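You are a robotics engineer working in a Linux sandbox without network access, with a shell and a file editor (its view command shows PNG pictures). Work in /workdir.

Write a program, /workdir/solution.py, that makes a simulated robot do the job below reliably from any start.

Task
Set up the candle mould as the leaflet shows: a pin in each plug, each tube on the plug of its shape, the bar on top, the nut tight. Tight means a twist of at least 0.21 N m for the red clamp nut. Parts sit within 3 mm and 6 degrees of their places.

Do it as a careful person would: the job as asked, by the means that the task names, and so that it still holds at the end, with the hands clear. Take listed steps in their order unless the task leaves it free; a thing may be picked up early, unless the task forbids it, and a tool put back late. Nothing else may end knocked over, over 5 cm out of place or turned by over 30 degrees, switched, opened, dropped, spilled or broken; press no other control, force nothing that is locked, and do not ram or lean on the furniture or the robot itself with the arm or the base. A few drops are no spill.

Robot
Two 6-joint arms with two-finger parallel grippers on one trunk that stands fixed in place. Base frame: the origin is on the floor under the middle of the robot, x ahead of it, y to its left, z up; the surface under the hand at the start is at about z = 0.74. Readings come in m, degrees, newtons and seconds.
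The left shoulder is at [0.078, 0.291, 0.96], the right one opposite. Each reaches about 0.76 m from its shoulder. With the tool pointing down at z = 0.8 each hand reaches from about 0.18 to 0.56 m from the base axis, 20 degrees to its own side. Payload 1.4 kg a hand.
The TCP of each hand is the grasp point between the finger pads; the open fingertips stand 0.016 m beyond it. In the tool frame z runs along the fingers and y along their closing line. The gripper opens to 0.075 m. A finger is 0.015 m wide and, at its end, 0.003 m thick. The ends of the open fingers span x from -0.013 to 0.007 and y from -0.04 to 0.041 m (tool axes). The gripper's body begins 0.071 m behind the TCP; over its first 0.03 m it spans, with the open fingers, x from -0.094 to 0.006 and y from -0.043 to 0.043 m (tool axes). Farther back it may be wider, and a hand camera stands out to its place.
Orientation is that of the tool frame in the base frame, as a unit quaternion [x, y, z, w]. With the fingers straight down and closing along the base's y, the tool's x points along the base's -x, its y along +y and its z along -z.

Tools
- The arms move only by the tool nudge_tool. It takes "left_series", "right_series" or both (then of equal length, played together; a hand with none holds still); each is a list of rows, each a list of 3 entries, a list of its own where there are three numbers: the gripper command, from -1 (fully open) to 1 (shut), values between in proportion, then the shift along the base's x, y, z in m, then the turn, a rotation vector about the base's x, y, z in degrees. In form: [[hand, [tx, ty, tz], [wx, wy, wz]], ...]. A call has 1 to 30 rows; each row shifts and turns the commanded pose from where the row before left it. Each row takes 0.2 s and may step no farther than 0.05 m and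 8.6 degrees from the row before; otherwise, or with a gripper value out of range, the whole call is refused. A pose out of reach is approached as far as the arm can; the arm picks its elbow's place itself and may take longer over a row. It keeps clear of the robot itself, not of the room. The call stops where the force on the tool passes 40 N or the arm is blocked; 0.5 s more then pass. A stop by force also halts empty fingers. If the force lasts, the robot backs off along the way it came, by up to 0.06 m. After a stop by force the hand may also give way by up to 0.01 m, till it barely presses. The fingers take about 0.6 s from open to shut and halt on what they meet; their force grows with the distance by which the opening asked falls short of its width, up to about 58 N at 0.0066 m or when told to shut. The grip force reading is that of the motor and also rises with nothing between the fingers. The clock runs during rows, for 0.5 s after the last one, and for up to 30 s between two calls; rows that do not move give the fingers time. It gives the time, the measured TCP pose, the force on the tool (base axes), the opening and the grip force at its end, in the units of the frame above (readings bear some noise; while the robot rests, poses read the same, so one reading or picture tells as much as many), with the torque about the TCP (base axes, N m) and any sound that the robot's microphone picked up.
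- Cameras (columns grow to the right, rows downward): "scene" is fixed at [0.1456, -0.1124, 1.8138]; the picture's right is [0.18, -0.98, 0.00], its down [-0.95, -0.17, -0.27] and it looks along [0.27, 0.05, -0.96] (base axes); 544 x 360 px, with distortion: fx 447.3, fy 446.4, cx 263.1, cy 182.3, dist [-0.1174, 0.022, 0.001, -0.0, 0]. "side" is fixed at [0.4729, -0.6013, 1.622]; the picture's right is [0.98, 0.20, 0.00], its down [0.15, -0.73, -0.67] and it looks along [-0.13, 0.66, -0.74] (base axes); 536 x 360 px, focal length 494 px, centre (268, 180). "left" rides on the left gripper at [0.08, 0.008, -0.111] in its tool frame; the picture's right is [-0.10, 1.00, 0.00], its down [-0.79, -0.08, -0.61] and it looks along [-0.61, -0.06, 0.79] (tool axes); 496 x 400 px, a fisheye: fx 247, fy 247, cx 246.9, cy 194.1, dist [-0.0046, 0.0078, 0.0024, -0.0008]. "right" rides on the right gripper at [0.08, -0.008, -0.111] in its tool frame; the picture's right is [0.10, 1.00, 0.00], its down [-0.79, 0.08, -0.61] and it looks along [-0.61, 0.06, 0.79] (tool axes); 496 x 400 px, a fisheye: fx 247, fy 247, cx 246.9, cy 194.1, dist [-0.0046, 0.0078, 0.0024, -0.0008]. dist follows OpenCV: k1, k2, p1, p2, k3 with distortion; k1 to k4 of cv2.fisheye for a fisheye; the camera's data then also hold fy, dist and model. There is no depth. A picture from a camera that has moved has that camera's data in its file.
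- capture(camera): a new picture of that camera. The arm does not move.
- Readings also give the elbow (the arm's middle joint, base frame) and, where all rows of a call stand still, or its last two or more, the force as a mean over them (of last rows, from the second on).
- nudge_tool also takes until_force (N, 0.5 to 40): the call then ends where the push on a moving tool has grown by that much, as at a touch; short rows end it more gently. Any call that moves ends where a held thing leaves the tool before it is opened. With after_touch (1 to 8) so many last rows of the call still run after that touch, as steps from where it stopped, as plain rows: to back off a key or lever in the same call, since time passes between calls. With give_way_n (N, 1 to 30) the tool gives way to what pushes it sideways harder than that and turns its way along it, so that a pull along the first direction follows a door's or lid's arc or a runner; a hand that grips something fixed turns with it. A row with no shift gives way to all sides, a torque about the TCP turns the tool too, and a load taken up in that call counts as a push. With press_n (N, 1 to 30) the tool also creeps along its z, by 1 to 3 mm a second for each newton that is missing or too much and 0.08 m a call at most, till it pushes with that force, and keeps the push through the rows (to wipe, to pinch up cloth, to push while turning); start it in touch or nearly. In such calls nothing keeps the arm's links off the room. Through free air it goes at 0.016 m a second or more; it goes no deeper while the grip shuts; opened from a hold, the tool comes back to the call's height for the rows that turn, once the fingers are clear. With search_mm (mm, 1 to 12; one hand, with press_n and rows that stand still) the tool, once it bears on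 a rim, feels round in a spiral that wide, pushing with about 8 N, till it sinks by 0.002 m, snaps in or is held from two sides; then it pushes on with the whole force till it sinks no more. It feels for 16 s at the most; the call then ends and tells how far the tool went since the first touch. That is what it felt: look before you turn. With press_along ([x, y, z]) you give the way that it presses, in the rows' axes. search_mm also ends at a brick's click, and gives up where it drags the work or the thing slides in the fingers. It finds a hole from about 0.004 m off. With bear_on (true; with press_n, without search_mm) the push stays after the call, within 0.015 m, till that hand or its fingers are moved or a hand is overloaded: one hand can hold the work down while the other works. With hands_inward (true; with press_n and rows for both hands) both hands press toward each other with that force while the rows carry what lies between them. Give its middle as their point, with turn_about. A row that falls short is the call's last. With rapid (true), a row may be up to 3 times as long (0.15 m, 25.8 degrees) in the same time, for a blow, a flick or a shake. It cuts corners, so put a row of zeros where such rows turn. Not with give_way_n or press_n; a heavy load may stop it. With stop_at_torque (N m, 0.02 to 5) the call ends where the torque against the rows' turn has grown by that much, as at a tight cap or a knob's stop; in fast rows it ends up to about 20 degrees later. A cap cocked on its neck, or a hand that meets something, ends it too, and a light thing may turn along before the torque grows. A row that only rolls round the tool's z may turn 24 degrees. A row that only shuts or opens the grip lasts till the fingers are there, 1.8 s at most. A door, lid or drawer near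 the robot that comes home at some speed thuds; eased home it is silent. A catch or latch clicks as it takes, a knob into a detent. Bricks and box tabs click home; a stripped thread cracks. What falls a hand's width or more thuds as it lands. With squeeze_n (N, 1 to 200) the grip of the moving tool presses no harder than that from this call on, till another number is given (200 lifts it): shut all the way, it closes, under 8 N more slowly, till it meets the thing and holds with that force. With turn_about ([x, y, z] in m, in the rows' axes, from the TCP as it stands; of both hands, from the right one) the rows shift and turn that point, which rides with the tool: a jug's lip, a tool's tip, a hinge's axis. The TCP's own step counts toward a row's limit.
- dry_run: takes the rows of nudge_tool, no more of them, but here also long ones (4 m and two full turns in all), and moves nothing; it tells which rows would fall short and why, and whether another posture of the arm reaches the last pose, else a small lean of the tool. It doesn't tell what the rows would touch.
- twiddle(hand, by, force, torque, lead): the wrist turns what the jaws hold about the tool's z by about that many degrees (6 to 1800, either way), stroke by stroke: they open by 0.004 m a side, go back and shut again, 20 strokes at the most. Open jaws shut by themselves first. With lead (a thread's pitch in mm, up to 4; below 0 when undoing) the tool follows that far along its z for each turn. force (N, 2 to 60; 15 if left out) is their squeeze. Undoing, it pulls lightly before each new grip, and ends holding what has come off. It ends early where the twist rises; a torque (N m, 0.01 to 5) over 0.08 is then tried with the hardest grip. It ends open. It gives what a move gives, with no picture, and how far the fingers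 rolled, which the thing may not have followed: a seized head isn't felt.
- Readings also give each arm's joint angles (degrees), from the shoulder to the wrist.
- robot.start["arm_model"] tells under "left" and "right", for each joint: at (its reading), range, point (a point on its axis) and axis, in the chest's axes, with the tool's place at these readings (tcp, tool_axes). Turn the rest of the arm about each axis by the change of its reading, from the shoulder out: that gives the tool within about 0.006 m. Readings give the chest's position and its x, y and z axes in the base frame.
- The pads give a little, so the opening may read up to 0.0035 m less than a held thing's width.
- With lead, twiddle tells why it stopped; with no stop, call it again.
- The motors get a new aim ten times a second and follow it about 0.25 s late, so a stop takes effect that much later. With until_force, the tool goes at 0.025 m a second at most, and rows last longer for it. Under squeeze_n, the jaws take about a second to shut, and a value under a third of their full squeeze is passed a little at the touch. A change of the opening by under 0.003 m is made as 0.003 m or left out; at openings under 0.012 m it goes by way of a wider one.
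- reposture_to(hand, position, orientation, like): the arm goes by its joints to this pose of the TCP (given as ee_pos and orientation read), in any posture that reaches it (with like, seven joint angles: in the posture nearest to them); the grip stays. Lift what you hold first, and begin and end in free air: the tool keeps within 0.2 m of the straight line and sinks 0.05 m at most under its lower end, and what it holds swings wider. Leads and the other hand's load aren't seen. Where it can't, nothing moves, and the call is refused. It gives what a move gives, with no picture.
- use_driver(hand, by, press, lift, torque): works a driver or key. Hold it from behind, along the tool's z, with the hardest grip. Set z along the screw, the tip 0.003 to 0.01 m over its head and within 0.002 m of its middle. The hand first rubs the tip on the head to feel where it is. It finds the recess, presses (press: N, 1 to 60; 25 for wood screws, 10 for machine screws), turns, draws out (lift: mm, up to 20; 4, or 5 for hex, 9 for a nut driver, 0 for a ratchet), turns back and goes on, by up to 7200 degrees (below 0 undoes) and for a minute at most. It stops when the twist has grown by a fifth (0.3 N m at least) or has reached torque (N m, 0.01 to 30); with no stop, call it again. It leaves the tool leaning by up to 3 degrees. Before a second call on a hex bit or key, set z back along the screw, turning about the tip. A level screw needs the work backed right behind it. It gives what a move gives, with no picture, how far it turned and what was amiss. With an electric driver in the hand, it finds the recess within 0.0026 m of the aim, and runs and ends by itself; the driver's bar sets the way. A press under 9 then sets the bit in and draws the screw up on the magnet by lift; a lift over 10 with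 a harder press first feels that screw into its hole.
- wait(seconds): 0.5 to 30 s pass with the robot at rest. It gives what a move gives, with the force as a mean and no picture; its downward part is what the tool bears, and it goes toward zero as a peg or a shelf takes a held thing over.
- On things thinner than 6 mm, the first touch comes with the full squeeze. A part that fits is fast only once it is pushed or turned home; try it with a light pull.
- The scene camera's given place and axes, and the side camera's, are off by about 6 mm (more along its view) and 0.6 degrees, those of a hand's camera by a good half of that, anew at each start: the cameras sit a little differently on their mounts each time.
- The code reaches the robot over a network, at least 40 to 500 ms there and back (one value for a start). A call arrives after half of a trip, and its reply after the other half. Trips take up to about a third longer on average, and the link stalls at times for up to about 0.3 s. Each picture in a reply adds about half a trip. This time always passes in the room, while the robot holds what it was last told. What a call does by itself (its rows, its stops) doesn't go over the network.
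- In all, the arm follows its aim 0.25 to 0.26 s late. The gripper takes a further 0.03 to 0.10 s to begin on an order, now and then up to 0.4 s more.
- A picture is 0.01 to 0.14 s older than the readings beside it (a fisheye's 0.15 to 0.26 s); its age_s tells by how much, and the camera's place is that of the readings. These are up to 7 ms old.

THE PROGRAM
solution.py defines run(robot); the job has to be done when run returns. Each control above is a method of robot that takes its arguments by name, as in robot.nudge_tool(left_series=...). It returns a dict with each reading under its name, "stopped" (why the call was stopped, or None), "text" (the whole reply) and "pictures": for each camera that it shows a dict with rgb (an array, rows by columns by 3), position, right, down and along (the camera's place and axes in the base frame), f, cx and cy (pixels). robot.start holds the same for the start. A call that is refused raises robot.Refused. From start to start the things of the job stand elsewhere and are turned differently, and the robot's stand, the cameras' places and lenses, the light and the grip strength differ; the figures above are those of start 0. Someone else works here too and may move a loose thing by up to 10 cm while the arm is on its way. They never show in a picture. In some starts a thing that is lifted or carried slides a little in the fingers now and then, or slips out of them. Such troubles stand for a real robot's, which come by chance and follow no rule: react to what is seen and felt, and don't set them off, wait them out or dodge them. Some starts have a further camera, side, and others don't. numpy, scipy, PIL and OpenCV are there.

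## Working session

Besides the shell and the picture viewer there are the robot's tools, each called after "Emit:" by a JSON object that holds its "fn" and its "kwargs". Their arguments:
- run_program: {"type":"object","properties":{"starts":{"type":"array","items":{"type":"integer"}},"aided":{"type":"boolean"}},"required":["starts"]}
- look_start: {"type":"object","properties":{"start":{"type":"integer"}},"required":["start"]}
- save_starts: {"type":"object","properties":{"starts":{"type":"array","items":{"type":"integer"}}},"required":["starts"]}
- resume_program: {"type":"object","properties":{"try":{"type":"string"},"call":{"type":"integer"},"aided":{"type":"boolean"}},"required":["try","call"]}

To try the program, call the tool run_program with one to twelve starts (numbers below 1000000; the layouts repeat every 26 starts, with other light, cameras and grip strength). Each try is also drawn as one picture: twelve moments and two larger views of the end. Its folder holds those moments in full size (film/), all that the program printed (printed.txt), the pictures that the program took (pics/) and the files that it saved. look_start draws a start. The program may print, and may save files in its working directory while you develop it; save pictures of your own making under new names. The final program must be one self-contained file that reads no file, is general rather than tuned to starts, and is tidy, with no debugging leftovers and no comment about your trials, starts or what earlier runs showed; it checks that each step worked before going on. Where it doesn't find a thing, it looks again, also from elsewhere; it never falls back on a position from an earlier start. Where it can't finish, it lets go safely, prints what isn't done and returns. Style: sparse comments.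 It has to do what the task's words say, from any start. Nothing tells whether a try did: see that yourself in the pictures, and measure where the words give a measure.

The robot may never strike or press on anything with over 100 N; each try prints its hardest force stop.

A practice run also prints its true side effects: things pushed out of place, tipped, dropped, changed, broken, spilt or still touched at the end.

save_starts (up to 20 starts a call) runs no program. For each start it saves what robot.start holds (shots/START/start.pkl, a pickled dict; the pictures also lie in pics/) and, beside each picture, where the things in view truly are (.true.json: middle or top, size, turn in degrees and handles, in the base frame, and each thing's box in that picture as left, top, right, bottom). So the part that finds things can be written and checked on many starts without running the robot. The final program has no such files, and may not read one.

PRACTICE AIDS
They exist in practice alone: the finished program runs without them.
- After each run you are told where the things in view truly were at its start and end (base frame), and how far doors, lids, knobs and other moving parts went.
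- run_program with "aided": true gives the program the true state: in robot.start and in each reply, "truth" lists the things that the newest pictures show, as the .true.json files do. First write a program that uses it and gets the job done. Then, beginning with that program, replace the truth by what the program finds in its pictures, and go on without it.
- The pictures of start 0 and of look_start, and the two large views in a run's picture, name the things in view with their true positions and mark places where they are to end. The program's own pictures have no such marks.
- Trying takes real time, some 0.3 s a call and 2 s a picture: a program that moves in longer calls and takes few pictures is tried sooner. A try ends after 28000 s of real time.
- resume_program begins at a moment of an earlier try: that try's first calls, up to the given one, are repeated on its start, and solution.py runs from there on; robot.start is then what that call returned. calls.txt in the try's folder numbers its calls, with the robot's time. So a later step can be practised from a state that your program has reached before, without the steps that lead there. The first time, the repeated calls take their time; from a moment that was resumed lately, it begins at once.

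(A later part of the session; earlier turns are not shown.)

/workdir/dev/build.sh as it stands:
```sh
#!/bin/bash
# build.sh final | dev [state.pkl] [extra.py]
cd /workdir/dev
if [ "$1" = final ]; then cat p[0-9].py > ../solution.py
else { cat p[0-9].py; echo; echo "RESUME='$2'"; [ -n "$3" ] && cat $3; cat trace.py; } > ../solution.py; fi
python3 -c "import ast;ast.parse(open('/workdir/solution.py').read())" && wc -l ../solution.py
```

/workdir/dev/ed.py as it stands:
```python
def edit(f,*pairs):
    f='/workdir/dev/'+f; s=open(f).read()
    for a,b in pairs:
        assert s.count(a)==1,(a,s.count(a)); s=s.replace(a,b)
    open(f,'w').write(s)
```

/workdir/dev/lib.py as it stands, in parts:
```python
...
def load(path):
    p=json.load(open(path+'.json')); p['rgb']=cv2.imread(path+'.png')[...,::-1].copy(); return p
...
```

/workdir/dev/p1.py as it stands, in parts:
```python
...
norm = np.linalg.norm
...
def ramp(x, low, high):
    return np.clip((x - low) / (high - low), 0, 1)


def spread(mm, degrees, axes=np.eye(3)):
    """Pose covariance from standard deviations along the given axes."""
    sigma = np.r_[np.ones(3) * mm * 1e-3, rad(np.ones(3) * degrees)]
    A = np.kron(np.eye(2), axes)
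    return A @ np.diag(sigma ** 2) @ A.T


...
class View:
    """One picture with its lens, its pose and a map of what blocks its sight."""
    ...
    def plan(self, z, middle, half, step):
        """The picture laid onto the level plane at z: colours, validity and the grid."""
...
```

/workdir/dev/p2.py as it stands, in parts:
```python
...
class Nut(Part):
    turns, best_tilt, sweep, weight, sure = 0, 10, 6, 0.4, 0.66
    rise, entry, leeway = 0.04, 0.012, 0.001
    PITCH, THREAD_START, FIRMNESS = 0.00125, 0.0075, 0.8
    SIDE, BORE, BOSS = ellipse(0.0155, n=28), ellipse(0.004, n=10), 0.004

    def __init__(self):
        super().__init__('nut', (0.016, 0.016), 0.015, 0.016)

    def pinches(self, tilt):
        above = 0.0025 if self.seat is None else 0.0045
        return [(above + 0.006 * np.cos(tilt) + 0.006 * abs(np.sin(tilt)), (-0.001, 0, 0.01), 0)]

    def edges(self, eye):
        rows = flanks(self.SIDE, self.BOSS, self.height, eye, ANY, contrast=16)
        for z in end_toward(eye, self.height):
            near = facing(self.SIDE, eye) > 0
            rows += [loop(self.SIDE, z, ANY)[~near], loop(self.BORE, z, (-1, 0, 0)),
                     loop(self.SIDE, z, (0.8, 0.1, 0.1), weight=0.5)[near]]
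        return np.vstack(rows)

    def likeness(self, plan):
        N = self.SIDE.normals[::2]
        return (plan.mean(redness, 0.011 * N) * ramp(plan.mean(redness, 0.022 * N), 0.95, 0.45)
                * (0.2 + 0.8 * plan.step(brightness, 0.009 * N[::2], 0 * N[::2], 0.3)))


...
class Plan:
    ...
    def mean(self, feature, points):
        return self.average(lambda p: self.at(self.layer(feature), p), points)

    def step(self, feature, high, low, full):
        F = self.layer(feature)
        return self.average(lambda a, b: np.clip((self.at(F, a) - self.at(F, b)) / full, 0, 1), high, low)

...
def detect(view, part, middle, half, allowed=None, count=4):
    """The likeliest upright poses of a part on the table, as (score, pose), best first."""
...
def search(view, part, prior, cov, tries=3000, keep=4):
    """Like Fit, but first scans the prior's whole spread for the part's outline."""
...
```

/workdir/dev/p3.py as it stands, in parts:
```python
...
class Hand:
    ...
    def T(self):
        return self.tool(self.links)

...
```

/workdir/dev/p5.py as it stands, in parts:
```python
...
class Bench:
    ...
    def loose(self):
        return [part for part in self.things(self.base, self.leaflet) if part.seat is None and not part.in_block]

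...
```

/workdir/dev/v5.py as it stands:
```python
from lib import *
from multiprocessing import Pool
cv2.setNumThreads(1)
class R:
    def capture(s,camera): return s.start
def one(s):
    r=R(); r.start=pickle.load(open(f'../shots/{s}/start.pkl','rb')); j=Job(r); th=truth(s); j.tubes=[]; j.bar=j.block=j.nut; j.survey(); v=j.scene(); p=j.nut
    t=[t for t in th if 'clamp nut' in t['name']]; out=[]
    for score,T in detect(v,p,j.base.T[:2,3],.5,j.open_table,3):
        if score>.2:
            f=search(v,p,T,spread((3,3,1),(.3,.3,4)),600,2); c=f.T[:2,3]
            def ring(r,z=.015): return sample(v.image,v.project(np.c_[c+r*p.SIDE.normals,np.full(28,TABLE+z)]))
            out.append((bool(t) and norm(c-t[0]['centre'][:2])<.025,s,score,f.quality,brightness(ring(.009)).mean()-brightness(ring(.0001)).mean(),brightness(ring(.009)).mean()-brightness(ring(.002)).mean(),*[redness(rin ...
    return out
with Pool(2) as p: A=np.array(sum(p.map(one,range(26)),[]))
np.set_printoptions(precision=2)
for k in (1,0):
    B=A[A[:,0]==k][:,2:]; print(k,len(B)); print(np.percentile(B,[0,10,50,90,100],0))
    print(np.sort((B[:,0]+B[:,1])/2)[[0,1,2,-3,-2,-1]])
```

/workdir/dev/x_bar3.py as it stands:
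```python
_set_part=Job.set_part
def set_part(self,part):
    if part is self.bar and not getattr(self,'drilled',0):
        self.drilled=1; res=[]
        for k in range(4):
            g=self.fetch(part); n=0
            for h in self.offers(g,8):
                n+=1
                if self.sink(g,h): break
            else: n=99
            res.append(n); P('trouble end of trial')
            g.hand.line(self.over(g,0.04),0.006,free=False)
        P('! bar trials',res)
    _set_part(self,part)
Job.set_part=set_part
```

```bash
cd /workdir/dev; cat >> v5.py <<'E'
B=A[A[:,0]==0]; print(B[np.argsort(-B[:,2]-B[:,3])][:8]); B=A[A[:,0]==1]; print(B[np.argsort(B[:,2]+B[:,3])][:4])
E
python3 v5.py | tail -12
python3 - <<'E'
from ed import edit
edit('p2.py',("""ramp(plan.mean(redness, 0.022 * N), 0.95, 0.45)
                * (0.2 + 0.8 * plan.step(brightness, 0.009 * N[::2], 0 * N[::2], 0.3)))""","""ramp(plan.mean(redness, 0.022 * N), 0.9, 0.15)
                * (0.1 + 0.9 * plan.step(brightness, 0.009 * N[::2], 0 * N[::2], 0.7)))"""))
E
python3 v5.py | tail -12
```

```text
[[ 0.   18.    1.    0.53  0.57  0.43  1.    0.77  0.51]
 [ 0.   17.    0.98  0.52  0.65  0.56  1.    0.89  0.54]
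 [ 0.    6.    0.97  0.52  0.73  0.65  1.    0.95  0.55]
 [ 0.   25.    0.97  0.44  0.68  0.62  1.    0.84  0.66]
 [ 0.   13.    0.89  0.5   0.98  0.71  1.    0.86  0.64]
 [ 0.    9.    0.9   0.43  1.12  0.95  1.    0.92  0.75]
 [ 0.   23.    0.89  0.4   0.57  0.42  0.87  0.6   0.31]
 [ 0.   15.    0.81  0.44 -0.07 -0.    1.    0.6   0.46]]
[[ 1.    3.    1.    0.55  1.07  0.67  0.98  0.31  0.01]
 [ 1.    5.    1.    0.68  1.25  0.94  1.    0.33  0.06]
 [ 1.   22.    0.99  0.7   0.9   0.66  0.89  0.26  0.01]
 [ 1.   21.    0.92  0.8   1.42  1.02  0.73  0.19  0.  ]]
[[ 0.   18.    0.82  0.53  0.57  0.43  1.    0.77  0.51]
 [ 0.   17.    0.56  0.54  0.65  0.59  1.    0.9   0.54]
 [ 0.   23.    0.67  0.4   0.57  0.42  0.87  0.6   0.31]
 [ 0.    6.    0.54  0.52  0.73  0.65  1.    0.95  0.55]
 [ 0.   25.    0.52  0.44  0.68  0.62  1.    0.84  0.66]
 [ 0.   13.    0.46  0.5   1.04  0.72  1.    0.86  0.64]
 [ 0.    0.    0.52  0.39  0.79  0.49  0.67  0.63  0.4 ]
 [ 0.   10.    0.42  0.46 -0.18 -0.17  0.47  0.31  0.15]]
[[ 1.   15.    0.26  0.74  1.19  0.84  0.23  0.08  0.  ]
 [ 1.    3.    0.99  0.54  1.07  0.66  0.98  0.31  0.01]
 [ 1.   22.    0.97  0.7   0.9   0.66  0.89  0.26  0.01]
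 [ 1.    5.    1.    0.68  1.25  0.94  1.    0.33  0.06]]
```

```bash
cd /workdir/dev; sed -i 's/turns, best_tilt, sweep, weight, sure = 0, 10, 6, 0.4, 0.66/turns, best_tilt, sweep, weight, sure = 0, 10, 6, 0.4, 0.68/' p2.py; cat > v6.py <<'E'
from lib import *
D=pickle.load(open('/tmp/loose.pkl','rb')); p=Nut(); o=[]
for d in D:
    if d['name']!='nut': continue
    v=View.__new__(View); v.__dict__=dict(d['v']); v.image=v.image.astype(np.float32); v.blocked=v.blocked.astype(np.float32)
    c=[(s,T) for s,T in detect(v,p,d['T'][:2,3],.13,None,3) if norm(T[:2,3]-d['T'][:2,3])<.02]
    if c: o.append('%.2f/%.2f/%d'%(c[0][0],search(v,p,c[0][1],spread((3,3,1),(.3,.3,4)),600,2).quality,d['dist']*1e3))
print(' '.join(o))
E
python3 v6.py; ./build.sh dev "" x_bar3.py
```

```text
0.91/0.74/56 0.91/0.64/29 0.83/0.50/14 0.97/0.71/69 0.91/0.64/32 0.99/0.72/62 0.97/0.71/34 0.91/0.87/117 1.00/0.78/61 0.97/0.77/36 0.87/0.76/15 0.98/0.87/111 1.00/0.77/110 1.00/0.75/77 1.00/0.79/109 1.00/0.76/61 0.99/0.77/35 0.88/0.73/13 1.00/0.82/61 0.99/0.81/32 0.75/0.71/12 0.92/0.85/61 0.91/0.82/32 0.89/0.72/13 0.84/0.60/76 0.28/0.10/15 0.91/0.83/59 0.42/0.90/110 0.99/0.84/61 0.91/0.79/33 0.83/0.76/13 1.00/0.82/62 0.91/0.79/32 0.83/0.75/14 1.00/0.84/63 0.91/0.77/33 0.02/0.00/118 0.99/0.90/119 0.98/0.87/62 0.91/0.76/34 0.81/0.69/14 0.99/0.85/65 0.90/0.76/35 0.80/0.74/14 0.97/0.87/64 0.91/0.75/34
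1929 ../solution.py
```

Emit:
{"fn": "run_program", "kwargs": {"starts": [0,1,3,4,6,7,8,9,10,11,12,14], "aided": true}}

```text
start 0: the program ran to its end; ended at 1294 s after 532 calls; force stops 0; side effects: none; picture: runs/024_start0/film.png
truly, at the start (base frame, m): wick pin middle [0.395, -0.145, 0.793], turned -57.0 degrees; wick pin middle [0.425, -0.126, 0.793], turned -57.0 degrees; wick pin middle [0.455, -0.106, 0.793], turned -57.0 degrees; wick pin middle [0.485, -0.087, 0.793], turned -57.0 degrees; round mould tube middle [0.568, 0.186, 0.775], turned 140.0 degrees; square mould tube middle [0.353, 0.316, 0.775], turned 22.0 degrees; oval mould tube middle [0.565, 0.085, 0.775], turned -101.0 degrees; hexagonal mould tube middle [0.517, 0.406, 0.775], turned 115.0 degrees; wick bar middle [0.331, 0.132, 0.745], turned 83.0 degrees; red clamp nut middle [0.558, -0.028, 0.747], turned -121.0 degrees; indigo ring tile middle [0.349, -0.415, 0.754], turned -82.0 degrees; orange ring tile middle [0.349, -0.327, 0.754], turned -82.0 degrees; magenta ring tile middle [0.423, -0.415, 0.754], turned -98.0 degrees; candle mould base middle [0.48, 0.145, 0.796], turned -90.0 degrees; yellow ring tile middle [0.423, -0.327, 0.754], turned -98.0 degrees; green ring tile middle [0.349, -0.239, 0.754], turned -98.0 degrees
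truly, at the end (base frame, m): wick pin middle [0.48, 0.045, 0.805], turned -60.0 degrees; wick pin middle [0.48, 0.101, 0.805], turned -60.0 degrees; wick pin middle [0.479, 0.19, 0.805], turned -31.0 degrees; wick pin middle [0.478, 0.246, 0.805], turned -44.0 degrees; round mould tube middle [0.48, 0.245, 0.795], turned 66.0 degrees; square mould tube middle [0.48, 0.189, 0.795], turned -90.0 degrees; oval mould tube middle [0.48, 0.101, 0.795], turned -90.0 degrees; hexagonal mould tube middle [0.48, 0.045, 0.795], turned 30.0 degrees; wick bar middle [0.479, 0.146, 0.835], turned 90.0 degrees; red clamp nut middle [0.48, 0.145, 0.847], turned -178.0 degrees; indigo ring tile middle [0.349, -0.415, 0.754], turned -82.0 degrees; orange ring tile middle [0.349, -0.327, 0.754], turned -82.0 degrees; magenta ring tile middle [0.423, -0.415, 0.754], turned -98.0 degrees; yellow ring tile middle [0.423, -0.327, 0.754], turned -98.0 degrees; vermilion ring tile middle [0.497, -0.415, 0.754], turned -94.0 degrees; green ring tile middle [0.349, -0.239, 0.754], turned -98.0 degrees
[287 701s] ! bar trials [1, 1, 1, 1]
[532 1293s] DONE pin 0.2/0/0 pin 0.2/0/0 pin 1.4/0/2 pin 2.2/0/3 squ 0.2/0/0 ova 0.2/0/0 rou 0.2/0/0 hex 0.2/0/0 bar 1.4/0/0 nut 0.3/0/0

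start 1: the program ran to its end; ended at 1034 s after 468 calls; force stops 0; side effects: none; picture: runs/024_start1/film.png
truly, at the start (base frame, m): wick pin middle [0.406, -0.287, 0.793], turned -97.0 degrees; wick pin middle [0.442, -0.291, 0.793], turned -97.0 degrees; wick pin middle [0.478, -0.295, 0.793], turned -97.0 degrees; wick pin middle [0.514, -0.299, 0.793], turned -97.0 degrees; round mould tube middle [0.6, 0.209, 0.775], turned -155.0 degrees; square mould tube middle [0.518, 0.173, 0.775], turned 175.0 degrees; oval mould tube middle [0.39, 0.217, 0.775], turned 42.0 degrees; hexagonal mould tube middle [0.573, 0.089, 0.775], turned -1.0 degrees; wick bar middle [0.358, -0.043, 0.745], turned -78.0 degrees; red clamp nut middle [0.324, -0.246, 0.747], turned -68.0 degrees; green ring tile middle [0.349, -0.439, 0.754], turned -98.0 degrees; orange ring tile middle [0.349, -0.527, 0.754], turned -82.0 degrees; candle mould base middle [0.48, -0.055, 0.796], turned -90.0 degrees; indigo ring tile middle [0.349, -0.615, 0.754], turned -82.0 degrees; teal ring tile middle [0.423, -0.439, 0.754], turned -86.0 degrees; yellow ring tile middle [0.423, -0.527, 0.754], turned -98.0 degrees
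truly, at the end (base frame, m): wick pin middle [0.48, 0.044, 0.805], turned -44.0 degrees; wick pin middle [0.48, -0.012, 0.805], turned -77.0 degrees; wick pin middle [0.48, -0.099, 0.805], turned -75.0 degrees; wick pin middle [0.479, -0.156, 0.805], turned -90.0 degrees; round mould tube middle [0.48, 0.045, 0.795], turned 144.0 degrees; square mould tube middle [0.481, -0.011, 0.795], turned 90.0 degrees; oval mould tube middle [0.48, -0.099, 0.795], turned 89.0 degrees; hexagonal mould tube middle [0.481, -0.155, 0.795], turned -30.0 degrees; wick bar middle [0.481, -0.055, 0.835], turned -90.0 degrees; red clamp nut middle [0.48, -0.055, 0.847], turned 5.0 degrees; orange ring tile middle [0.349, -0.527, 0.754], turned -82.0 degrees; green ring tile middle [0.349, -0.439, 0.754], turned -98.0 degrees; indigo ring tile middle [0.349, -0.615, 0.754], turned -82.0 degrees; yellow ring tile middle [0.423, -0.527, 0.754], turned -98.0 degrees; teal ring tile middle [0.423, -0.439, 0.754], turned -86.0 degrees; magenta ring tile middle [0.423, -0.615, 0.754], turned -98.0 degrees
[292 626s] ! bar trials [1, 1, 1, 1]
[468 1034s] DONE pin 1.0/0/2 pin 1.0/0/2 pin 0.2/0/1 pin 1.4/0/2 squ 1.0/0/0 ova 0.2/179/0 rou 0.2/0/0 hex 1.0/0/0 bar 1.0/0/0 nut 0.3/0/0

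start 3: the program ran to its end; ended at 1195 s after 522 calls; force stops 0; side effects: none; picture: runs/024_start3/film.png
truly, at the start (base frame, m): wick pin middle [0.44, -0.191, 0.793], turned -96.0 degrees; wick pin middle [0.476, -0.195, 0.793], turned -96.0 degrees; wick pin middle [0.512, -0.198, 0.793], turned -96.0 degrees; wick pin middle [0.548, -0.202, 0.793], turned -96.0 degrees; round mould tube middle [0.472, 0.197, 0.775], turned -5.0 degrees; square mould tube middle [0.542, 0.207, 0.775], turned -42.0 degrees; oval mould tube middle [0.619, 0.004, 0.775], turned 122.0 degrees; hexagonal mould tube middle [0.384, 0.259, 0.775], turned -27.0 degrees; wick bar middle [0.374, -0.087, 0.745], turned -98.0 degrees; red clamp nut middle [0.477, -0.28, 0.747], turned -178.0 degrees; orange ring tile middle [0.399, -0.477, 0.754], turned -82.0 degrees; indigo ring tile middle [0.399, -0.565, 0.754], turned -82.0 degrees; green ring tile middle [0.399, -0.389, 0.754], turned -98.0 degrees; yellow ring tile middle [0.473, -0.477, 0.754], turned -98.0 degrees; magenta ring tile middle [0.473, -0.565, 0.754], turned -98.0 degrees; teal ring tile middle [0.473, -0.389, 0.754], turned -86.0 degrees
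truly, at the end (base frame, m): wick pin middle [0.531, -0.106, 0.805], turned -90.0 degrees; wick pin middle [0.531, -0.05, 0.805], turned -97.0 degrees; wick pin middle [0.531, 0.038, 0.805], turned -75.0 degrees; wick pin middle [0.53, 0.095, 0.805], turned -72.0 degrees; round mould tube middle [0.53, 0.095, 0.795], turned -76.0 degrees; square mould tube middle [0.53, 0.039, 0.795], turned 0.0 degrees; oval mould tube middle [0.531, -0.049, 0.795], turned 90.0 degrees; hexagonal mould tube middle [0.53, -0.105, 0.795], turned -30.0 degrees; wick bar middle [0.531, -0.006, 0.835], turned 90.0 degrees; red clamp nut middle [0.53, -0.005, 0.847], turned -116.0 degrees; orange ring tile middle [0.399, -0.477, 0.754], turned -82.0 degrees; indigo ring tile middle [0.399, -0.565, 0.754], turned -82.0 degrees; green ring tile middle [0.399, -0.389, 0.754], turned -98.0 degrees; yellow ring tile middle [0.473, -0.477, 0.754], turned -98.0 degrees; magenta ring tile middle [0.473, -0.565, 0.754], turned -98.0 degrees; teal ring tile middle [0.473, -0.389, 0.754], turned -86.0 degrees
[158 341s] ! moved oval mould tube [0.619, 0.004, 0.775] -> [0.609, 0.032, 0.775] 122.0 122.0 tilt 0
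[221 469s] ! trouble the round tube sits too high
[344 761s] ! bar trials [2, 1, 1, 1]
[522 1195s] DONE pin 1.4/0/2 pin 1.4/0/2 pin 1.4/0/2 pin 0.2/0/0 squ 0.2/0/0 ova 1.0/0/0 rou 0.2/0/0 hex 0.2/0/0 bar 1.4/0/0 nut 0.3/0/0

start 4: the program ran to its end; ended at 1560 s after 703 calls; force stops 0; side effects: none; picture: runs/024_start4/film.png
truly, at the start (base frame, m): wick pin middle [0.376, -0.024, 0.793], turned -145.0 degrees; wick pin middle [0.397, -0.053, 0.793], turned -145.0 degrees; wick pin middle [0.418, -0.083, 0.793], turned -145.0 degrees; wick pin middle [0.438, -0.112, 0.793], turned -145.0 degrees; round mould tube middle [0.398, 0.075, 0.775], turned 152.0 degrees; square mould tube middle [0.769, 0.143, 0.775], turned 98.0 degrees; oval mould tube middle [0.537, -0.127, 0.775], turned -49.0 degrees; hexagonal mould tube middle [0.742, 0.239, 0.775], turned 11.0 degrees; wick bar middle [0.567, 0.135, 0.745], turned -131.0 degrees; red clamp nut middle [0.596, -0.069, 0.747], turned -112.0 degrees; teal ring tile middle [0.272, -0.185, 0.754], turned -131.0 degrees; green ring tile middle [0.219, -0.133, 0.754], turned -143.0 degrees; violet ring tile middle [0.324, -0.238, 0.754], turned -135.0 degrees; wick pin block middle [0.408, -0.066, 0.753], turned -145.0 degrees; yellow ring tile middle [0.209, -0.247, 0.754], turned -143.0 degrees; orange ring tile middle [0.157, -0.195, 0.754], turned -127.0 degrees
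truly, at the end (base frame, m): wick pin middle [0.652, 0.115, 0.805], turned -106.0 degrees; wick pin middle [0.612, 0.075, 0.805], turned -124.0 degrees; wick pin middle [0.549, 0.015, 0.805], turned -119.0 degrees; wick pin middle [0.509, -0.025, 0.805], turned -135.0 degrees; round mould tube middle [0.652, 0.115, 0.795], turned 121.0 degrees; square mould tube middle [0.613, 0.076, 0.795], turned 45.0 degrees; oval mould tube middle [0.55, 0.014, 0.795], turned 45.0 degrees; hexagonal mould tube middle [0.511, -0.025, 0.795], turned 45.0 degrees; wick bar middle [0.581, 0.045, 0.835], turned -135.0 degrees; red clamp nut middle [0.582, 0.045, 0.847], turned -86.0 degrees; leaflet middle [0.22, -0.644, 0.873], turned -135.0 degrees; amber ring tile middle [0.252, -0.414, 0.754], turned -135.0 degrees; vermilion ring tile middle [0.2, -0.362, 0.754], turned -139.0 degrees; blue ring tile middle [0.314, -0.352, 0.754], turned -139.0 degrees; lime ring tile middle [0.262, -0.3, 0.754], turned -135.0 degrees; magenta ring tile middle [0.147, -0.31, 0.754], turned -143.0 degrees
[62 158s] ! staged
[87 222s] ! moved square mould tube [0.445, 0.018, 0.779] -> [0.45, 0.013, 0.775] 43.0 43.0 tilt 0
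[89 226s] ! staged
[330 736s] ! trouble there is no grasp for the bar
[356 784s] ! staged
[402 916s] ! moved red clamp nut [0.478, 0.132, 0.747] -> [0.548, 0.172, 0.747] -83.0 -83.0 tilt 0
[703 1559s] DONE pin 1.0/0/1 pin 1.6/0/2 pin 2.2/0/2 pin 2.4/0/2 squ 0.3/0/0 ova 0.9/0/0 rou 1.0/0/0 hex 0.8/0/0 bar 1.0/0/0 nut 0.3/0/0

start 6: the program ran to its end; ended at 841 s after 384 calls; force stops 0; side effects: none; picture: runs/024_start6/film.png
truly, at the start (base frame, m): wick pin middle [0.397, -0.196, 0.793], turned -73.0 degrees; wick pin middle [0.431, -0.185, 0.793], turned -73.0 degrees; wick pin middle [0.466, -0.175, 0.793], turned -73.0 degrees; wick pin middle [0.5, -0.164, 0.793], turned -73.0 degrees; round mould tube middle [0.351, 0.289, 0.775], turned 129.0 degrees; square mould tube middle [0.597, 0.311, 0.775], turned -159.0 degrees; oval mould tube middle [0.358, 0.221, 0.775], turned 87.0 degrees; hexagonal mould tube middle [0.454, 0.245, 0.775], turned -25.0 degrees; wick bar middle [0.395, 0.036, 0.745], turned -90.0 degrees; red clamp nut middle [0.325, 0.135, 0.747], turned 92.0 degrees; candle mould base middle [0.48, 0.045, 0.796], turned -90.0 degrees; wick pin block middle [0.447, -0.179, 0.753], turned -73.0 degrees; green ring tile middle [0.349, -0.339, 0.754], turned -98.0 degrees; teal ring tile middle [0.423, -0.339, 0.754], turned -86.0 degrees; violet ring tile middle [0.497, -0.339, 0.754], turned -90.0 degrees; orange ring tile middle [0.349, -0.427, 0.754], turned -82.0 degrees
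truly, at the end (base frame, m): wick pin middle [0.478, 0.145, 0.805], turned -42.0 degrees; wick pin middle [0.478, 0.088, 0.805], turned -74.0 degrees; wick pin middle [0.478, 0.0, 0.805], turned -61.0 degrees; wick pin middle [0.479, -0.057, 0.805], turned -60.0 degrees; round mould tube middle [0.48, 0.145, 0.795], turned 40.0 degrees; square mould tube middle [0.479, 0.089, 0.795], turned 90.0 degrees; oval mould tube middle [0.479, 0.001, 0.795], turned 90.0 degrees; hexagonal mould tube middle [0.479, -0.055, 0.795], turned -90.0 degrees; wick bar middle [0.492, 0.152, 0.835], turned -89.0 degrees; red clamp nut middle [0.325, 0.135, 0.747], turned 92.0 degrees; indigo ring tile middle [0.349, -0.515, 0.754], turned -82.0 degrees; orange ring tile middle [0.349, -0.427, 0.754], turned -82.0 degrees; green ring tile middle [0.349, -0.339, 0.754], turned -98.0 degrees; magenta ring tile middle [0.423, -0.515, 0.754], turned -98.0 degrees; yellow ring tile middle [0.423, -0.427, 0.754], turned -98.0 degrees; teal ring tile middle [0.423, -0.339, 0.754], turned -86.0 degrees
[240 484s] ! moved wick bar [0.395, 0.036, 0.745] -> [0.407, 0.119, 0.745] -90.0 -90.0 tilt 0
[324 699s] ! bar trials [1, 1, 1, 2]
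[365 817s] ! moved wick bar [0.491, 0.151, 0.841] -> [0.492, 0.152, 0.835] -89.0 -89.0 tilt 0
[370 825s] ! trouble the bar is not on the mould
[375 835s] ! trouble there is no grasp for the bar
[377 835s] ! trouble there is no grasp for the bar
[379 835s] ! trouble there is no grasp for the bar
[381 835s] ! trouble there is no grasp for the bar
[383 835s] ! trouble there is no grasp for the bar
[383 835s] ! GIVE UP there is no grasp for the bar
[384 835s] DONE pin 2.0/0/3 pin 2.2/0/3 pin 2.2/0/3 pin 2.2/0/3 squ 1.0/0/0 ova 1.0/0/0 rou 0.2/0/0 hex 1.0/0/0 bar 107.7/1/0 nut 205.4/0/0

start 7: the program ran to its end; ended at 1261 s after 487 calls; force stops 0; side effects: none; picture: runs/024_start7/film.png
truly, at the start (base frame, m): wick pin middle [0.403, -0.18, 0.793], turned -110.0 degrees; wick pin middle [0.437, -0.193, 0.793], turned -110.0 degrees; wick pin middle [0.47, -0.205, 0.793], turned -110.0 degrees; wick pin middle [0.504, -0.218, 0.793], turned -110.0 degrees; round mould tube middle [0.564, 0.079, 0.775], turned 177.0 degrees; square mould tube middle [0.385, 0.258, 0.775], turned -17.0 degrees; oval mould tube middle [0.678, 0.303, 0.775], turned -87.0 degrees; hexagonal mould tube middle [0.509, 0.267, 0.775], turned 140.0 degrees; wick bar middle [0.384, -0.004, 0.745], turned -82.0 degrees; red clamp nut middle [0.568, 0.002, 0.747], turned 162.0 degrees; orange ring tile middle [0.349, -0.427, 0.754], turned -82.0 degrees; indigo ring tile middle [0.349, -0.515, 0.754], turned -82.0 degrees; green ring tile middle [0.349, -0.339, 0.754], turned -98.0 degrees; yellow ring tile middle [0.423, -0.427, 0.754], turned -98.0 degrees; magenta ring tile middle [0.423, -0.515, 0.754], turned -98.0 degrees; candle mould base middle [0.48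, 0.045, 0.796], turned -90.0 degrees
truly, at the end (base frame, m): wick pin middle [0.48, 0.147, 0.805], turned -48.0 degrees; wick pin middle [0.479, 0.09, 0.805], turned -77.0 degrees; wick pin middle [0.481, 0.002, 0.805], turned -77.0 degrees; wick pin middle [0.481, -0.054, 0.805], turned -87.0 degrees; round mould tube middle [0.48, 0.146, 0.795], turned 102.0 degrees; square mould tube middle [0.48, 0.089, 0.795], turned -90.0 degrees; oval mould tube middle [0.479, 0.001, 0.795], turned -90.0 degrees; hexagonal mould tube middle [0.479, -0.054, 0.795], turned 90.0 degrees; wick bar middle [0.481, 0.046, 0.835], turned -90.0 degrees; red clamp nut middle [0.48, 0.046, 0.847], turned -159.0 degrees; indigo ring tile middle [0.349, -0.515, 0.754], turned -82.0 degrees; orange ring tile middle [0.349, -0.427, 0.754], turned -82.0 degrees; green ring tile middle [0.349, -0.339, 0.754], turned -98.0 degrees; magenta ring tile middle [0.423, -0.515, 0.754], turned -98.0 degrees; yellow ring tile middle [0.423, -0.427, 0.754], turned -98.0 degrees; teal ring tile middle [0.423, -0.339, 0.754], turned -86.0 degrees
[311 785s] ! bar trials [1, 1, 1, 1]
[487 1260s] DONE pin 1.0/0/2 pin 1.0/0/1 pin 1.0/0/2 pin 1.0/0/2 squ 1.0/0/0 ova 1.4/0/0 rou 0.2/0/0 hex 1.0/0/0 bar 1.0/0/0 nut 0.3/0/0

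start 8: the program ran to its end; ended at 1218 s after 525 calls; force stops 0; side effects: none; picture: runs/024_start8/film.png
truly, at the start (base frame, m): wick pin middle [0.364, -0.192, 0.793], turned -102.0 degrees; wick pin middle [0.399, -0.199, 0.793], turned -102.0 degrees; wick pin middle [0.434, -0.207, 0.793], turned -102.0 degrees; wick pin middle [0.47, -0.214, 0.793], turned -102.0 degrees; round mould tube middle [0.432, 0.268, 0.775], turned 111.0 degrees; square mould tube middle [0.552, 0.245, 0.775], turned -58.0 degrees; oval mould tube middle [0.553, 0.171, 0.775], turned -105.0 degrees; hexagonal mould tube middle [0.351, 0.221, 0.775], turned -87.0 degrees; wick bar middle [0.352, 0.035, 0.745], turned -83.0 degrees; red clamp nut middle [0.541, -0.261, 0.747], turned 30.0 degrees; orange ring tile middle [0.349, -0.477, 0.754], turned -82.0 degrees; green ring tile middle [0.349, -0.389, 0.754], turned -98.0 degrees; indigo ring tile middle [0.349, -0.565, 0.754], turned -82.0 degrees; yellow ring tile middle [0.423, -0.477, 0.754], turned -98.0 degrees; teal ring tile middle [0.423, -0.389, 0.754], turned -86.0 degrees; magenta ring tile middle [0.423, -0.565, 0.754], turned -98.0 degrees
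truly, at the end (base frame, m): wick pin middle [0.478, -0.105, 0.805], turned -61.0 degrees; wick pin middle [0.479, 0.038, 0.805], turned -78.0 degrees; wick pin middle [0.478, 0.095, 0.805], turned -74.0 degrees; round mould tube middle [0.48, 0.095, 0.795], turned 22.0 degrees; square mould tube middle [0.48, 0.039, 0.795], turned -91.0 degrees; oval mould tube middle [0.48, -0.049, 0.795], turned -89.0 degrees; hexagonal mould tube middle [0.48, -0.105, 0.795], turned -90.0 degrees; wick bar middle [0.481, -0.005, 0.835], turned -86.0 degrees; red clamp nut middle [0.48, -0.005, 0.847], turned 101.0 degrees; orange ring tile middle [0.349, -0.477, 0.754], turned -82.0 degrees; indigo ring tile middle [0.349, -0.565, 0.754], turned -82.0 degrees; green ring tile middle [0.349, -0.389, 0.754], turned -98.0 degrees; yellow ring tile middle [0.423, -0.477, 0.754], turned -98.0 degrees; magenta ring tile middle [0.423, -0.565, 0.754], turned -98.0 degrees; teal ring tile middle [0.423, -0.389, 0.754], turned -86.0 degrees; lime ring tile middle [0.497, -0.477, 0.754], turned -90.0 degrees
[309 698s] ! bar trials [2, 1, 1, 1]
[525 1218s] DONE pin 2.0/0/3 pin 2.2/0/3 pin 1.4/0/3 pin 2.0/0/4 squ 0.2/89/0 ova 0.2/1/0 rou 0.2/0/0 hex 0.2/0/0 bar 1.0/4/0 nut 0.3/0/0

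start 9: the program ran to its end; ended at 1086 s after 477 calls; force stops 0; side effects: none; picture: runs/024_start9/film.png
truly, at the start (base frame, m): wick pin middle [0.377, -0.147, 0.793], turned -99.0 degrees; wick pin middle [0.413, -0.152, 0.793], turned -99.0 degrees; wick pin middle [0.448, -0.158, 0.793], turned -99.0 degrees; wick pin middle [0.484, -0.164, 0.793], turned -99.0 degrees; round mould tube middle [0.564, 0.143, 0.775], turned -28.0 degrees; square mould tube middle [0.407, 0.326, 0.775], turned -100.0 degrees; oval mould tube middle [0.552, 0.276, 0.775], turned 174.0 degrees; hexagonal mould tube middle [0.338, 0.215, 0.775], turned -46.0 degrees; wick bar middle [0.357, 0.033, 0.745], turned -101.0 degrees; red clamp nut middle [0.562, -0.145, 0.747], turned 150.0 degrees; wick pin block middle [0.43, -0.153, 0.753], turned -99.0 degrees; candle mould base middle [0.48, 0.045, 0.796], turned -90.0 degrees; green ring tile middle [0.349, -0.339, 0.754], turned -98.0 degrees; teal ring tile middle [0.423, -0.339, 0.754], turned -86.0 degrees; violet ring tile middle [0.497, -0.339, 0.754], turned -90.0 degrees; orange ring tile middle [0.349, -0.427, 0.754], turned -82.0 degrees
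truly, at the end (base frame, m): wick pin middle [0.481, 0.145, 0.805], turned -70.0 degrees; wick pin middle [0.48, 0.089, 0.805], turned -90.0 degrees; wick pin middle [0.481, 0.0, 0.805], turned -60.0 degrees; wick pin middle [0.481, -0.056, 0.805], turned -90.0 degrees; round mould tube middle [0.48, 0.145, 0.795], turned -104.0 degrees; square mould tube middle [0.481, 0.089, 0.795], turned -180.0 degrees; oval mould tube middle [0.481, 0.001, 0.795], turned 89.0 degrees; hexagonal mould tube middle [0.481, -0.055, 0.795], turned -30.0 degrees; wick bar middle [0.481, 0.044, 0.835], turned -90.0 degrees; red clamp nut middle [0.48, 0.045, 0.847], turned -172.0 degrees; indigo ring tile middle [0.349, -0.515, 0.754], turned -82.0 degrees; orange ring tile middle [0.349, -0.427, 0.754], turned -82.0 degrees; magenta ring tile middle [0.423, -0.515, 0.754], turned -98.0 degrees; green ring tile middle [0.349, -0.339, 0.754], turned -98.0 degrees; yellow ring tile middle [0.423, -0.427, 0.754], turned -98.0 degrees; teal ring tile middle [0.423, -0.339, 0.754], turned -86.0 degrees
[280 615s] ! bar trials [1, 1, 1, 1]
[477 1086s] DONE pin 1.0/0/0 pin 0.2/0/1 pin 1.4/0/2 pin 1.4/0/3 squ 1.0/0/0 ova 1.0/179/0 rou 0.2/0/0 hex 1.0/0/0 bar 1.4/0/0 nut 0.3/0/0

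start 10: the program ran to its end; ended at 1441 s after 611 calls; force stops 0; side effects: none; picture: runs/024_start10/film.png
truly, at the start (base frame, m): wick pin middle [0.393, -0.204, 0.793], turned -86.0 degrees; wick pin middle [0.429, -0.202, 0.793], turned -86.0 degrees; wick pin middle [0.465, -0.199, 0.793], turned -86.0 degrees; wick pin middle [0.5, -0.196, 0.793], turned -86.0 degrees; round mould tube middle [0.464, 0.187, 0.775], turned 4.0 degrees; square mould tube middle [0.542, 0.257, 0.775], turned 46.0 degrees; oval mould tube middle [0.609, 0.227, 0.775], turned 6.0 degrees; hexagonal mould tube middle [0.393, 0.26, 0.775], turned 113.0 degrees; wick bar middle [0.424, -0.008, 0.745], turned -104.0 degrees; red clamp nut middle [0.615, 0.01, 0.747], turned -66.0 degrees; orange ring tile middle [0.399, -0.477, 0.754], turned -82.0 degrees; green ring tile middle [0.399, -0.389, 0.754], turned -98.0 degrees; indigo ring tile middle [0.399, -0.565, 0.754], turned -82.0 degrees; yellow ring tile middle [0.473, -0.477, 0.754], turned -98.0 degrees; teal ring tile middle [0.473, -0.389, 0.754], turned -86.0 degrees; magenta ring tile middle [0.473, -0.565, 0.754], turned -98.0 degrees
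truly, at the end (base frame, m): wick pin middle [0.531, 0.096, 0.805], turned -42.0 degrees; wick pin middle [0.531, 0.039, 0.805], turned -69.0 degrees; wick pin middle [0.529, -0.048, 0.805], turned -85.0 degrees; wick pin middle [0.53, -0.106, 0.805], turned -91.0 degrees; round mould tube middle [0.531, 0.095, 0.795], turned -56.0 degrees; square mould tube middle [0.531, 0.039, 0.795], turned -1.0 degrees; oval mould tube middle [0.53, -0.049, 0.795], turned 89.0 degrees; hexagonal mould tube middle [0.53, -0.105, 0.795], turned 89.0 degrees; wick bar middle [0.53, -0.004, 0.835], turned -90.0 degrees; red clamp nut middle [0.53, -0.005, 0.847], turned -36.0 degrees; orange ring tile middle [0.399, -0.477, 0.754], turned -82.0 degrees; indigo ring tile middle [0.399, -0.565, 0.754], turned -82.0 degrees; green ring tile middle [0.399, -0.389, 0.754], turned -98.0 degrees; yellow ring tile middle [0.473, -0.477, 0.754], turned -98.0 degrees; magenta ring tile middle [0.473, -0.565, 0.754], turned -98.0 degrees; teal ring tile middle [0.473, -0.389, 0.754], turned -86.0 degrees
[61 158s] ! staged
[86 223s] ! staged
[360 862s] ! bar trials [1, 1, 1, 1]
[611 1440s] DONE pin 1.4/0/2 pin 1.0/0/2 pin 1.4/0/1 pin 1.0/0/1 squ 1.0/89/0 ova 0.2/179/0 rou 1.0/0/0 hex 0.2/59/0 bar 1.0/0/0 nut 0.3/0/0

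start 11: the program ran to its end; ended at 1115 s after 493 calls; force stops 0; side effects: none; picture: runs/024_start11/film.png
truly, at the start (base frame, m): wick pin middle [0.363, -0.157, 0.793], turned -103.0 degrees; wick pin middle [0.398, -0.165, 0.793], turned -103.0 degrees; wick pin middle [0.433, -0.174, 0.793], turned -103.0 degrees; wick pin middle [0.468, -0.182, 0.793], turned -103.0 degrees; round mould tube middle [0.475, 0.302, 0.775], turned 59.0 degrees; square mould tube middle [0.332, 0.223, 0.775], turned 30.0 degrees; oval mould tube middle [0.439, 0.224, 0.775], turned -131.0 degrees; hexagonal mould tube middle [0.322, 0.32, 0.775], turned -173.0 degrees; wick bar middle [0.392, 0.041, 0.745], turned -91.0 degrees; red clamp nut middle [0.321, -0.006, 0.747], turned 49.0 degrees; wick pin block middle [0.415, -0.168, 0.753], turned -103.0 degrees; candle mould base middle [0.48, 0.045, 0.796], turned -90.0 degrees; green ring tile middle [0.349, -0.339, 0.754], turned -98.0 degrees; teal ring tile middle [0.423, -0.339, 0.754], turned -86.0 degrees; violet ring tile middle [0.497, -0.339, 0.754], turned -90.0 degrees; leaflet middle [0.685, 0.034, 0.873], turned -92.0 degrees
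truly, at the end (base frame, m): wick pin middle [0.48, -0.056, 0.805], turned -90.0 degrees; wick pin middle [0.48, -0.001, 0.805], turned -77.0 degrees; wick pin middle [0.48, 0.088, 0.805], turned -83.0 degrees; wick pin middle [0.481, 0.143, 0.805], turned -108.0 degrees; round mould tube middle [0.48, 0.144, 0.795], turned -47.0 degrees; square mould tube middle [0.48, 0.089, 0.795], turned 0.0 degrees; oval mould tube middle [0.48, 0.001, 0.795], turned 91.0 degrees; hexagonal mould tube middle [0.48, -0.055, 0.795], turned 90.0 degrees; wick bar middle [0.481, 0.044, 0.835], turned -90.0 degrees; red clamp nut middle [0.48, 0.044, 0.847], turned 69.0 degrees; indigo ring tile middle [0.349, -0.515, 0.754], turned -82.0 degrees; orange ring tile middle [0.349, -0.427, 0.754], turned -82.0 degrees; green ring tile middle [0.349, -0.339, 0.754], turned -98.0 degrees; magenta ring tile middle [0.423, -0.515, 0.754], turned -98.0 degrees; yellow ring tile middle [0.423, -0.427, 0.754], turned -98.0 degrees; teal ring tile middle [0.423, -0.339, 0.754], turned -86.0 degrees
[305 660s] ! bar trials [1, 1, 1, 1]
[493 1115s] DONE pin 0.2/0/1 pin 1.0/0/1 pin 0.2/0/1 pin 1.4/0/2 squ 1.0/0/0 ova 1.0/1/0 rou 0.2/0/0 hex 1.0/0/0 bar 1.0/0/0 nut 0.3/0/0

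start 12: the program ran to its end; ended at 1312 s after 610 calls; force stops 0; side effects: none; picture: runs/024_start12/film.png
truly, at the start (base frame, m): wick pin middle [0.41, -0.102, 0.793], turned -85.0 degrees; wick pin middle [0.446, -0.099, 0.793], turned -85.0 degrees; wick pin middle [0.482, -0.095, 0.793], turned -85.0 degrees; wick pin middle [0.517, -0.092, 0.793], turned -85.0 degrees; round mould tube middle [0.464, 0.283, 0.775], turned 138.0 degrees; square mould tube middle [0.338, 0.285, 0.775], turned 133.0 degrees; oval mould tube middle [0.549, 0.357, 0.775], turned -52.0 degrees; hexagonal mould tube middle [0.396, 0.379, 0.775], turned -113.0 degrees; wick bar middle [0.359, 0.081, 0.745], turned 69.0 degrees; red clamp nut middle [0.383, -0.186, 0.747], turned 37.0 degrees; orange ring tile middle [0.349, -0.377, 0.754], turned -82.0 degrees; indigo ring tile middle [0.349, -0.465, 0.754], turned -82.0 degrees; green ring tile middle [0.349, -0.289, 0.754], turned -98.0 degrees; yellow ring tile middle [0.423, -0.377, 0.754], turned -98.0 degrees; magenta ring tile middle [0.423, -0.465, 0.754], turned -98.0 degrees; candle mould base middle [0.48, 0.095, 0.796], turned -90.0 degrees
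truly, at the end (base frame, m): wick pin middle [0.479, -0.004, 0.805], turned -60.0 degrees; wick pin middle [0.48, 0.051, 0.805], turned -66.0 degrees; wick pin middle [0.48, 0.139, 0.805], turned -86.0 degrees; wick pin middle [0.481, 0.195, 0.805], turned -85.0 degrees; round mould tube middle [0.48, 0.195, 0.795], turned 47.0 degrees; square mould tube middle [0.48, 0.14, 0.795], turned 90.0 degrees; oval mould tube middle [0.48, 0.052, 0.795], turned -90.0 degrees; hexagonal mould tube middle [0.48, -0.004, 0.795], turned 150.0 degrees; wick bar middle [0.48, 0.095, 0.835], turned 90.0 degrees; red clamp nut middle [0.48, 0.096, 0.847], turned 50.0 degrees; indigo ring tile middle [0.349, -0.465, 0.754], turned -82.0 degrees; orange ring tile middle [0.349, -0.377, 0.754], turned -82.0 degrees; magenta ring tile middle [0.423, -0.465, 0.754], turned -98.0 degrees; yellow ring tile middle [0.423, -0.377, 0.754], turned -98.0 degrees; green ring tile middle [0.349, -0.289, 0.754], turned -98.0 degrees; vermilion ring tile middle [0.497, -0.465, 0.754], turned -94.0 degrees
[322 689s] ! bar trials [2, 1, 2, 1]
[432 905s] ! trouble the nut does not take the thread
[610 1312s] DONE pin 1.0/0/1 pin 1.0/0/1 pin 1.0/0/2 pin 1.4/0/2 squ 0.2/0/0 ova 0.2/0/0 rou 1.0/0/0 hex 0.2/0/0 bar 1.0/0/0 nut 0.3/0/0

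start 14: the program ran to its end; ended at 597 s after 251 calls; force stops 0; side effects: none; picture: runs/024_start14/film.png
truly, at the start (base frame, m): wick pin middle [0.435, -0.208, 0.793], turned -98.0 degrees; wick pin middle [0.47, -0.213, 0.793], turned -98.0 degrees; wick pin middle [0.506, -0.219, 0.793], turned -98.0 degrees; wick pin middle [0.542, -0.224, 0.793], turned -98.0 degrees; round mould tube middle [0.484, 0.221, 0.775], turned -62.0 degrees; square mould tube middle [0.57, 0.182, 0.775], turned 47.0 degrees; oval mould tube middle [0.577, 0.273, 0.775], turned 146.0 degrees; hexagonal mould tube middle [0.384, 0.235, 0.775], turned -98.0 degrees; wick bar middle [0.436, -0.014, 0.745], turned -101.0 degrees; red clamp nut middle [0.687, -0.31, 0.747], turned 10.0 degrees; orange ring tile middle [0.399, -0.477, 0.754], turned -82.0 degrees; green ring tile middle [0.399, -0.389, 0.754], turned -98.0 degrees; indigo ring tile middle [0.399, -0.565, 0.754], turned -82.0 degrees; yellow ring tile middle [0.473, -0.477, 0.754], turned -98.0 degrees; teal ring tile middle [0.473, -0.389, 0.754], turned -86.0 degrees; magenta ring tile middle [0.473, -0.565, 0.754], turned -98.0 degrees
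truly, at the end (base frame, m): wick pin middle [0.528, -0.106, 0.805], turned -59.0 degrees; wick pin middle [0.528, -0.048, 0.805], turned -74.0 degrees; wick pin middle [0.53, 0.038, 0.805], turned -75.0 degrees; wick pin middle [0.529, 0.094, 0.805], turned -75.0 degrees; round mould tube middle [0.484, 0.221, 0.775], turned -62.0 degrees; square mould tube middle [0.53, 0.039, 0.795], turned 0.0 degrees; oval mould tube middle [0.518, -0.046, 0.802], turned 89.0 degrees; hexagonal mould tube middle [0.384, 0.235, 0.775], turned -98.0 degrees; wick bar middle [0.436, -0.014, 0.745], turned -101.0 degrees; red clamp nut middle [0.687, -0.31, 0.747], turned 10.0 degrees; orange ring tile middle [0.399, -0.477, 0.754], turned -82.0 degrees; indigo ring tile middle [0.399, -0.565, 0.754], turned -82.0 degrees; green ring tile middle [0.399, -0.389, 0.754], turned -98.0 degrees; yellow ring tile middle [0.473, -0.477, 0.754], turned -98.0 degrees; magenta ring tile middle [0.473, -0.565, 0.754], turned -98.0 degrees; teal ring tile middle [0.473, -0.389, 0.754], turned -86.0 degrees
[190 433s] ! slip [('oval moul', [0.518, -0.046, 0.802], 19)] hand [516.7 -55.3 947.1]
[192 438s] ! trouble the oval tube slipped out of the fingers
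[226 534s] ! trouble the oval tube was not found
[232 550s] ! trouble the oval tube is not where it was
[237 561s] ! trouble the oval tube is not where it was
[242 571s] ! trouble the oval tube is not where it was
[247 582s] ! trouble the oval tube is not where it was
[248 587s] ! GIVE UP the oval tube is not where it was
[251 596s] DONE pin 2.2/0/3 pin 2.2/0/3 pin 1.0/0/2 pin 1.4/0/2 squ 0.2/0/0 ova 14.3/179/19 rou 135.6/0/0 hex 370.6/52/0 bar 130.3/169/0 nut 357.4/0/0
```

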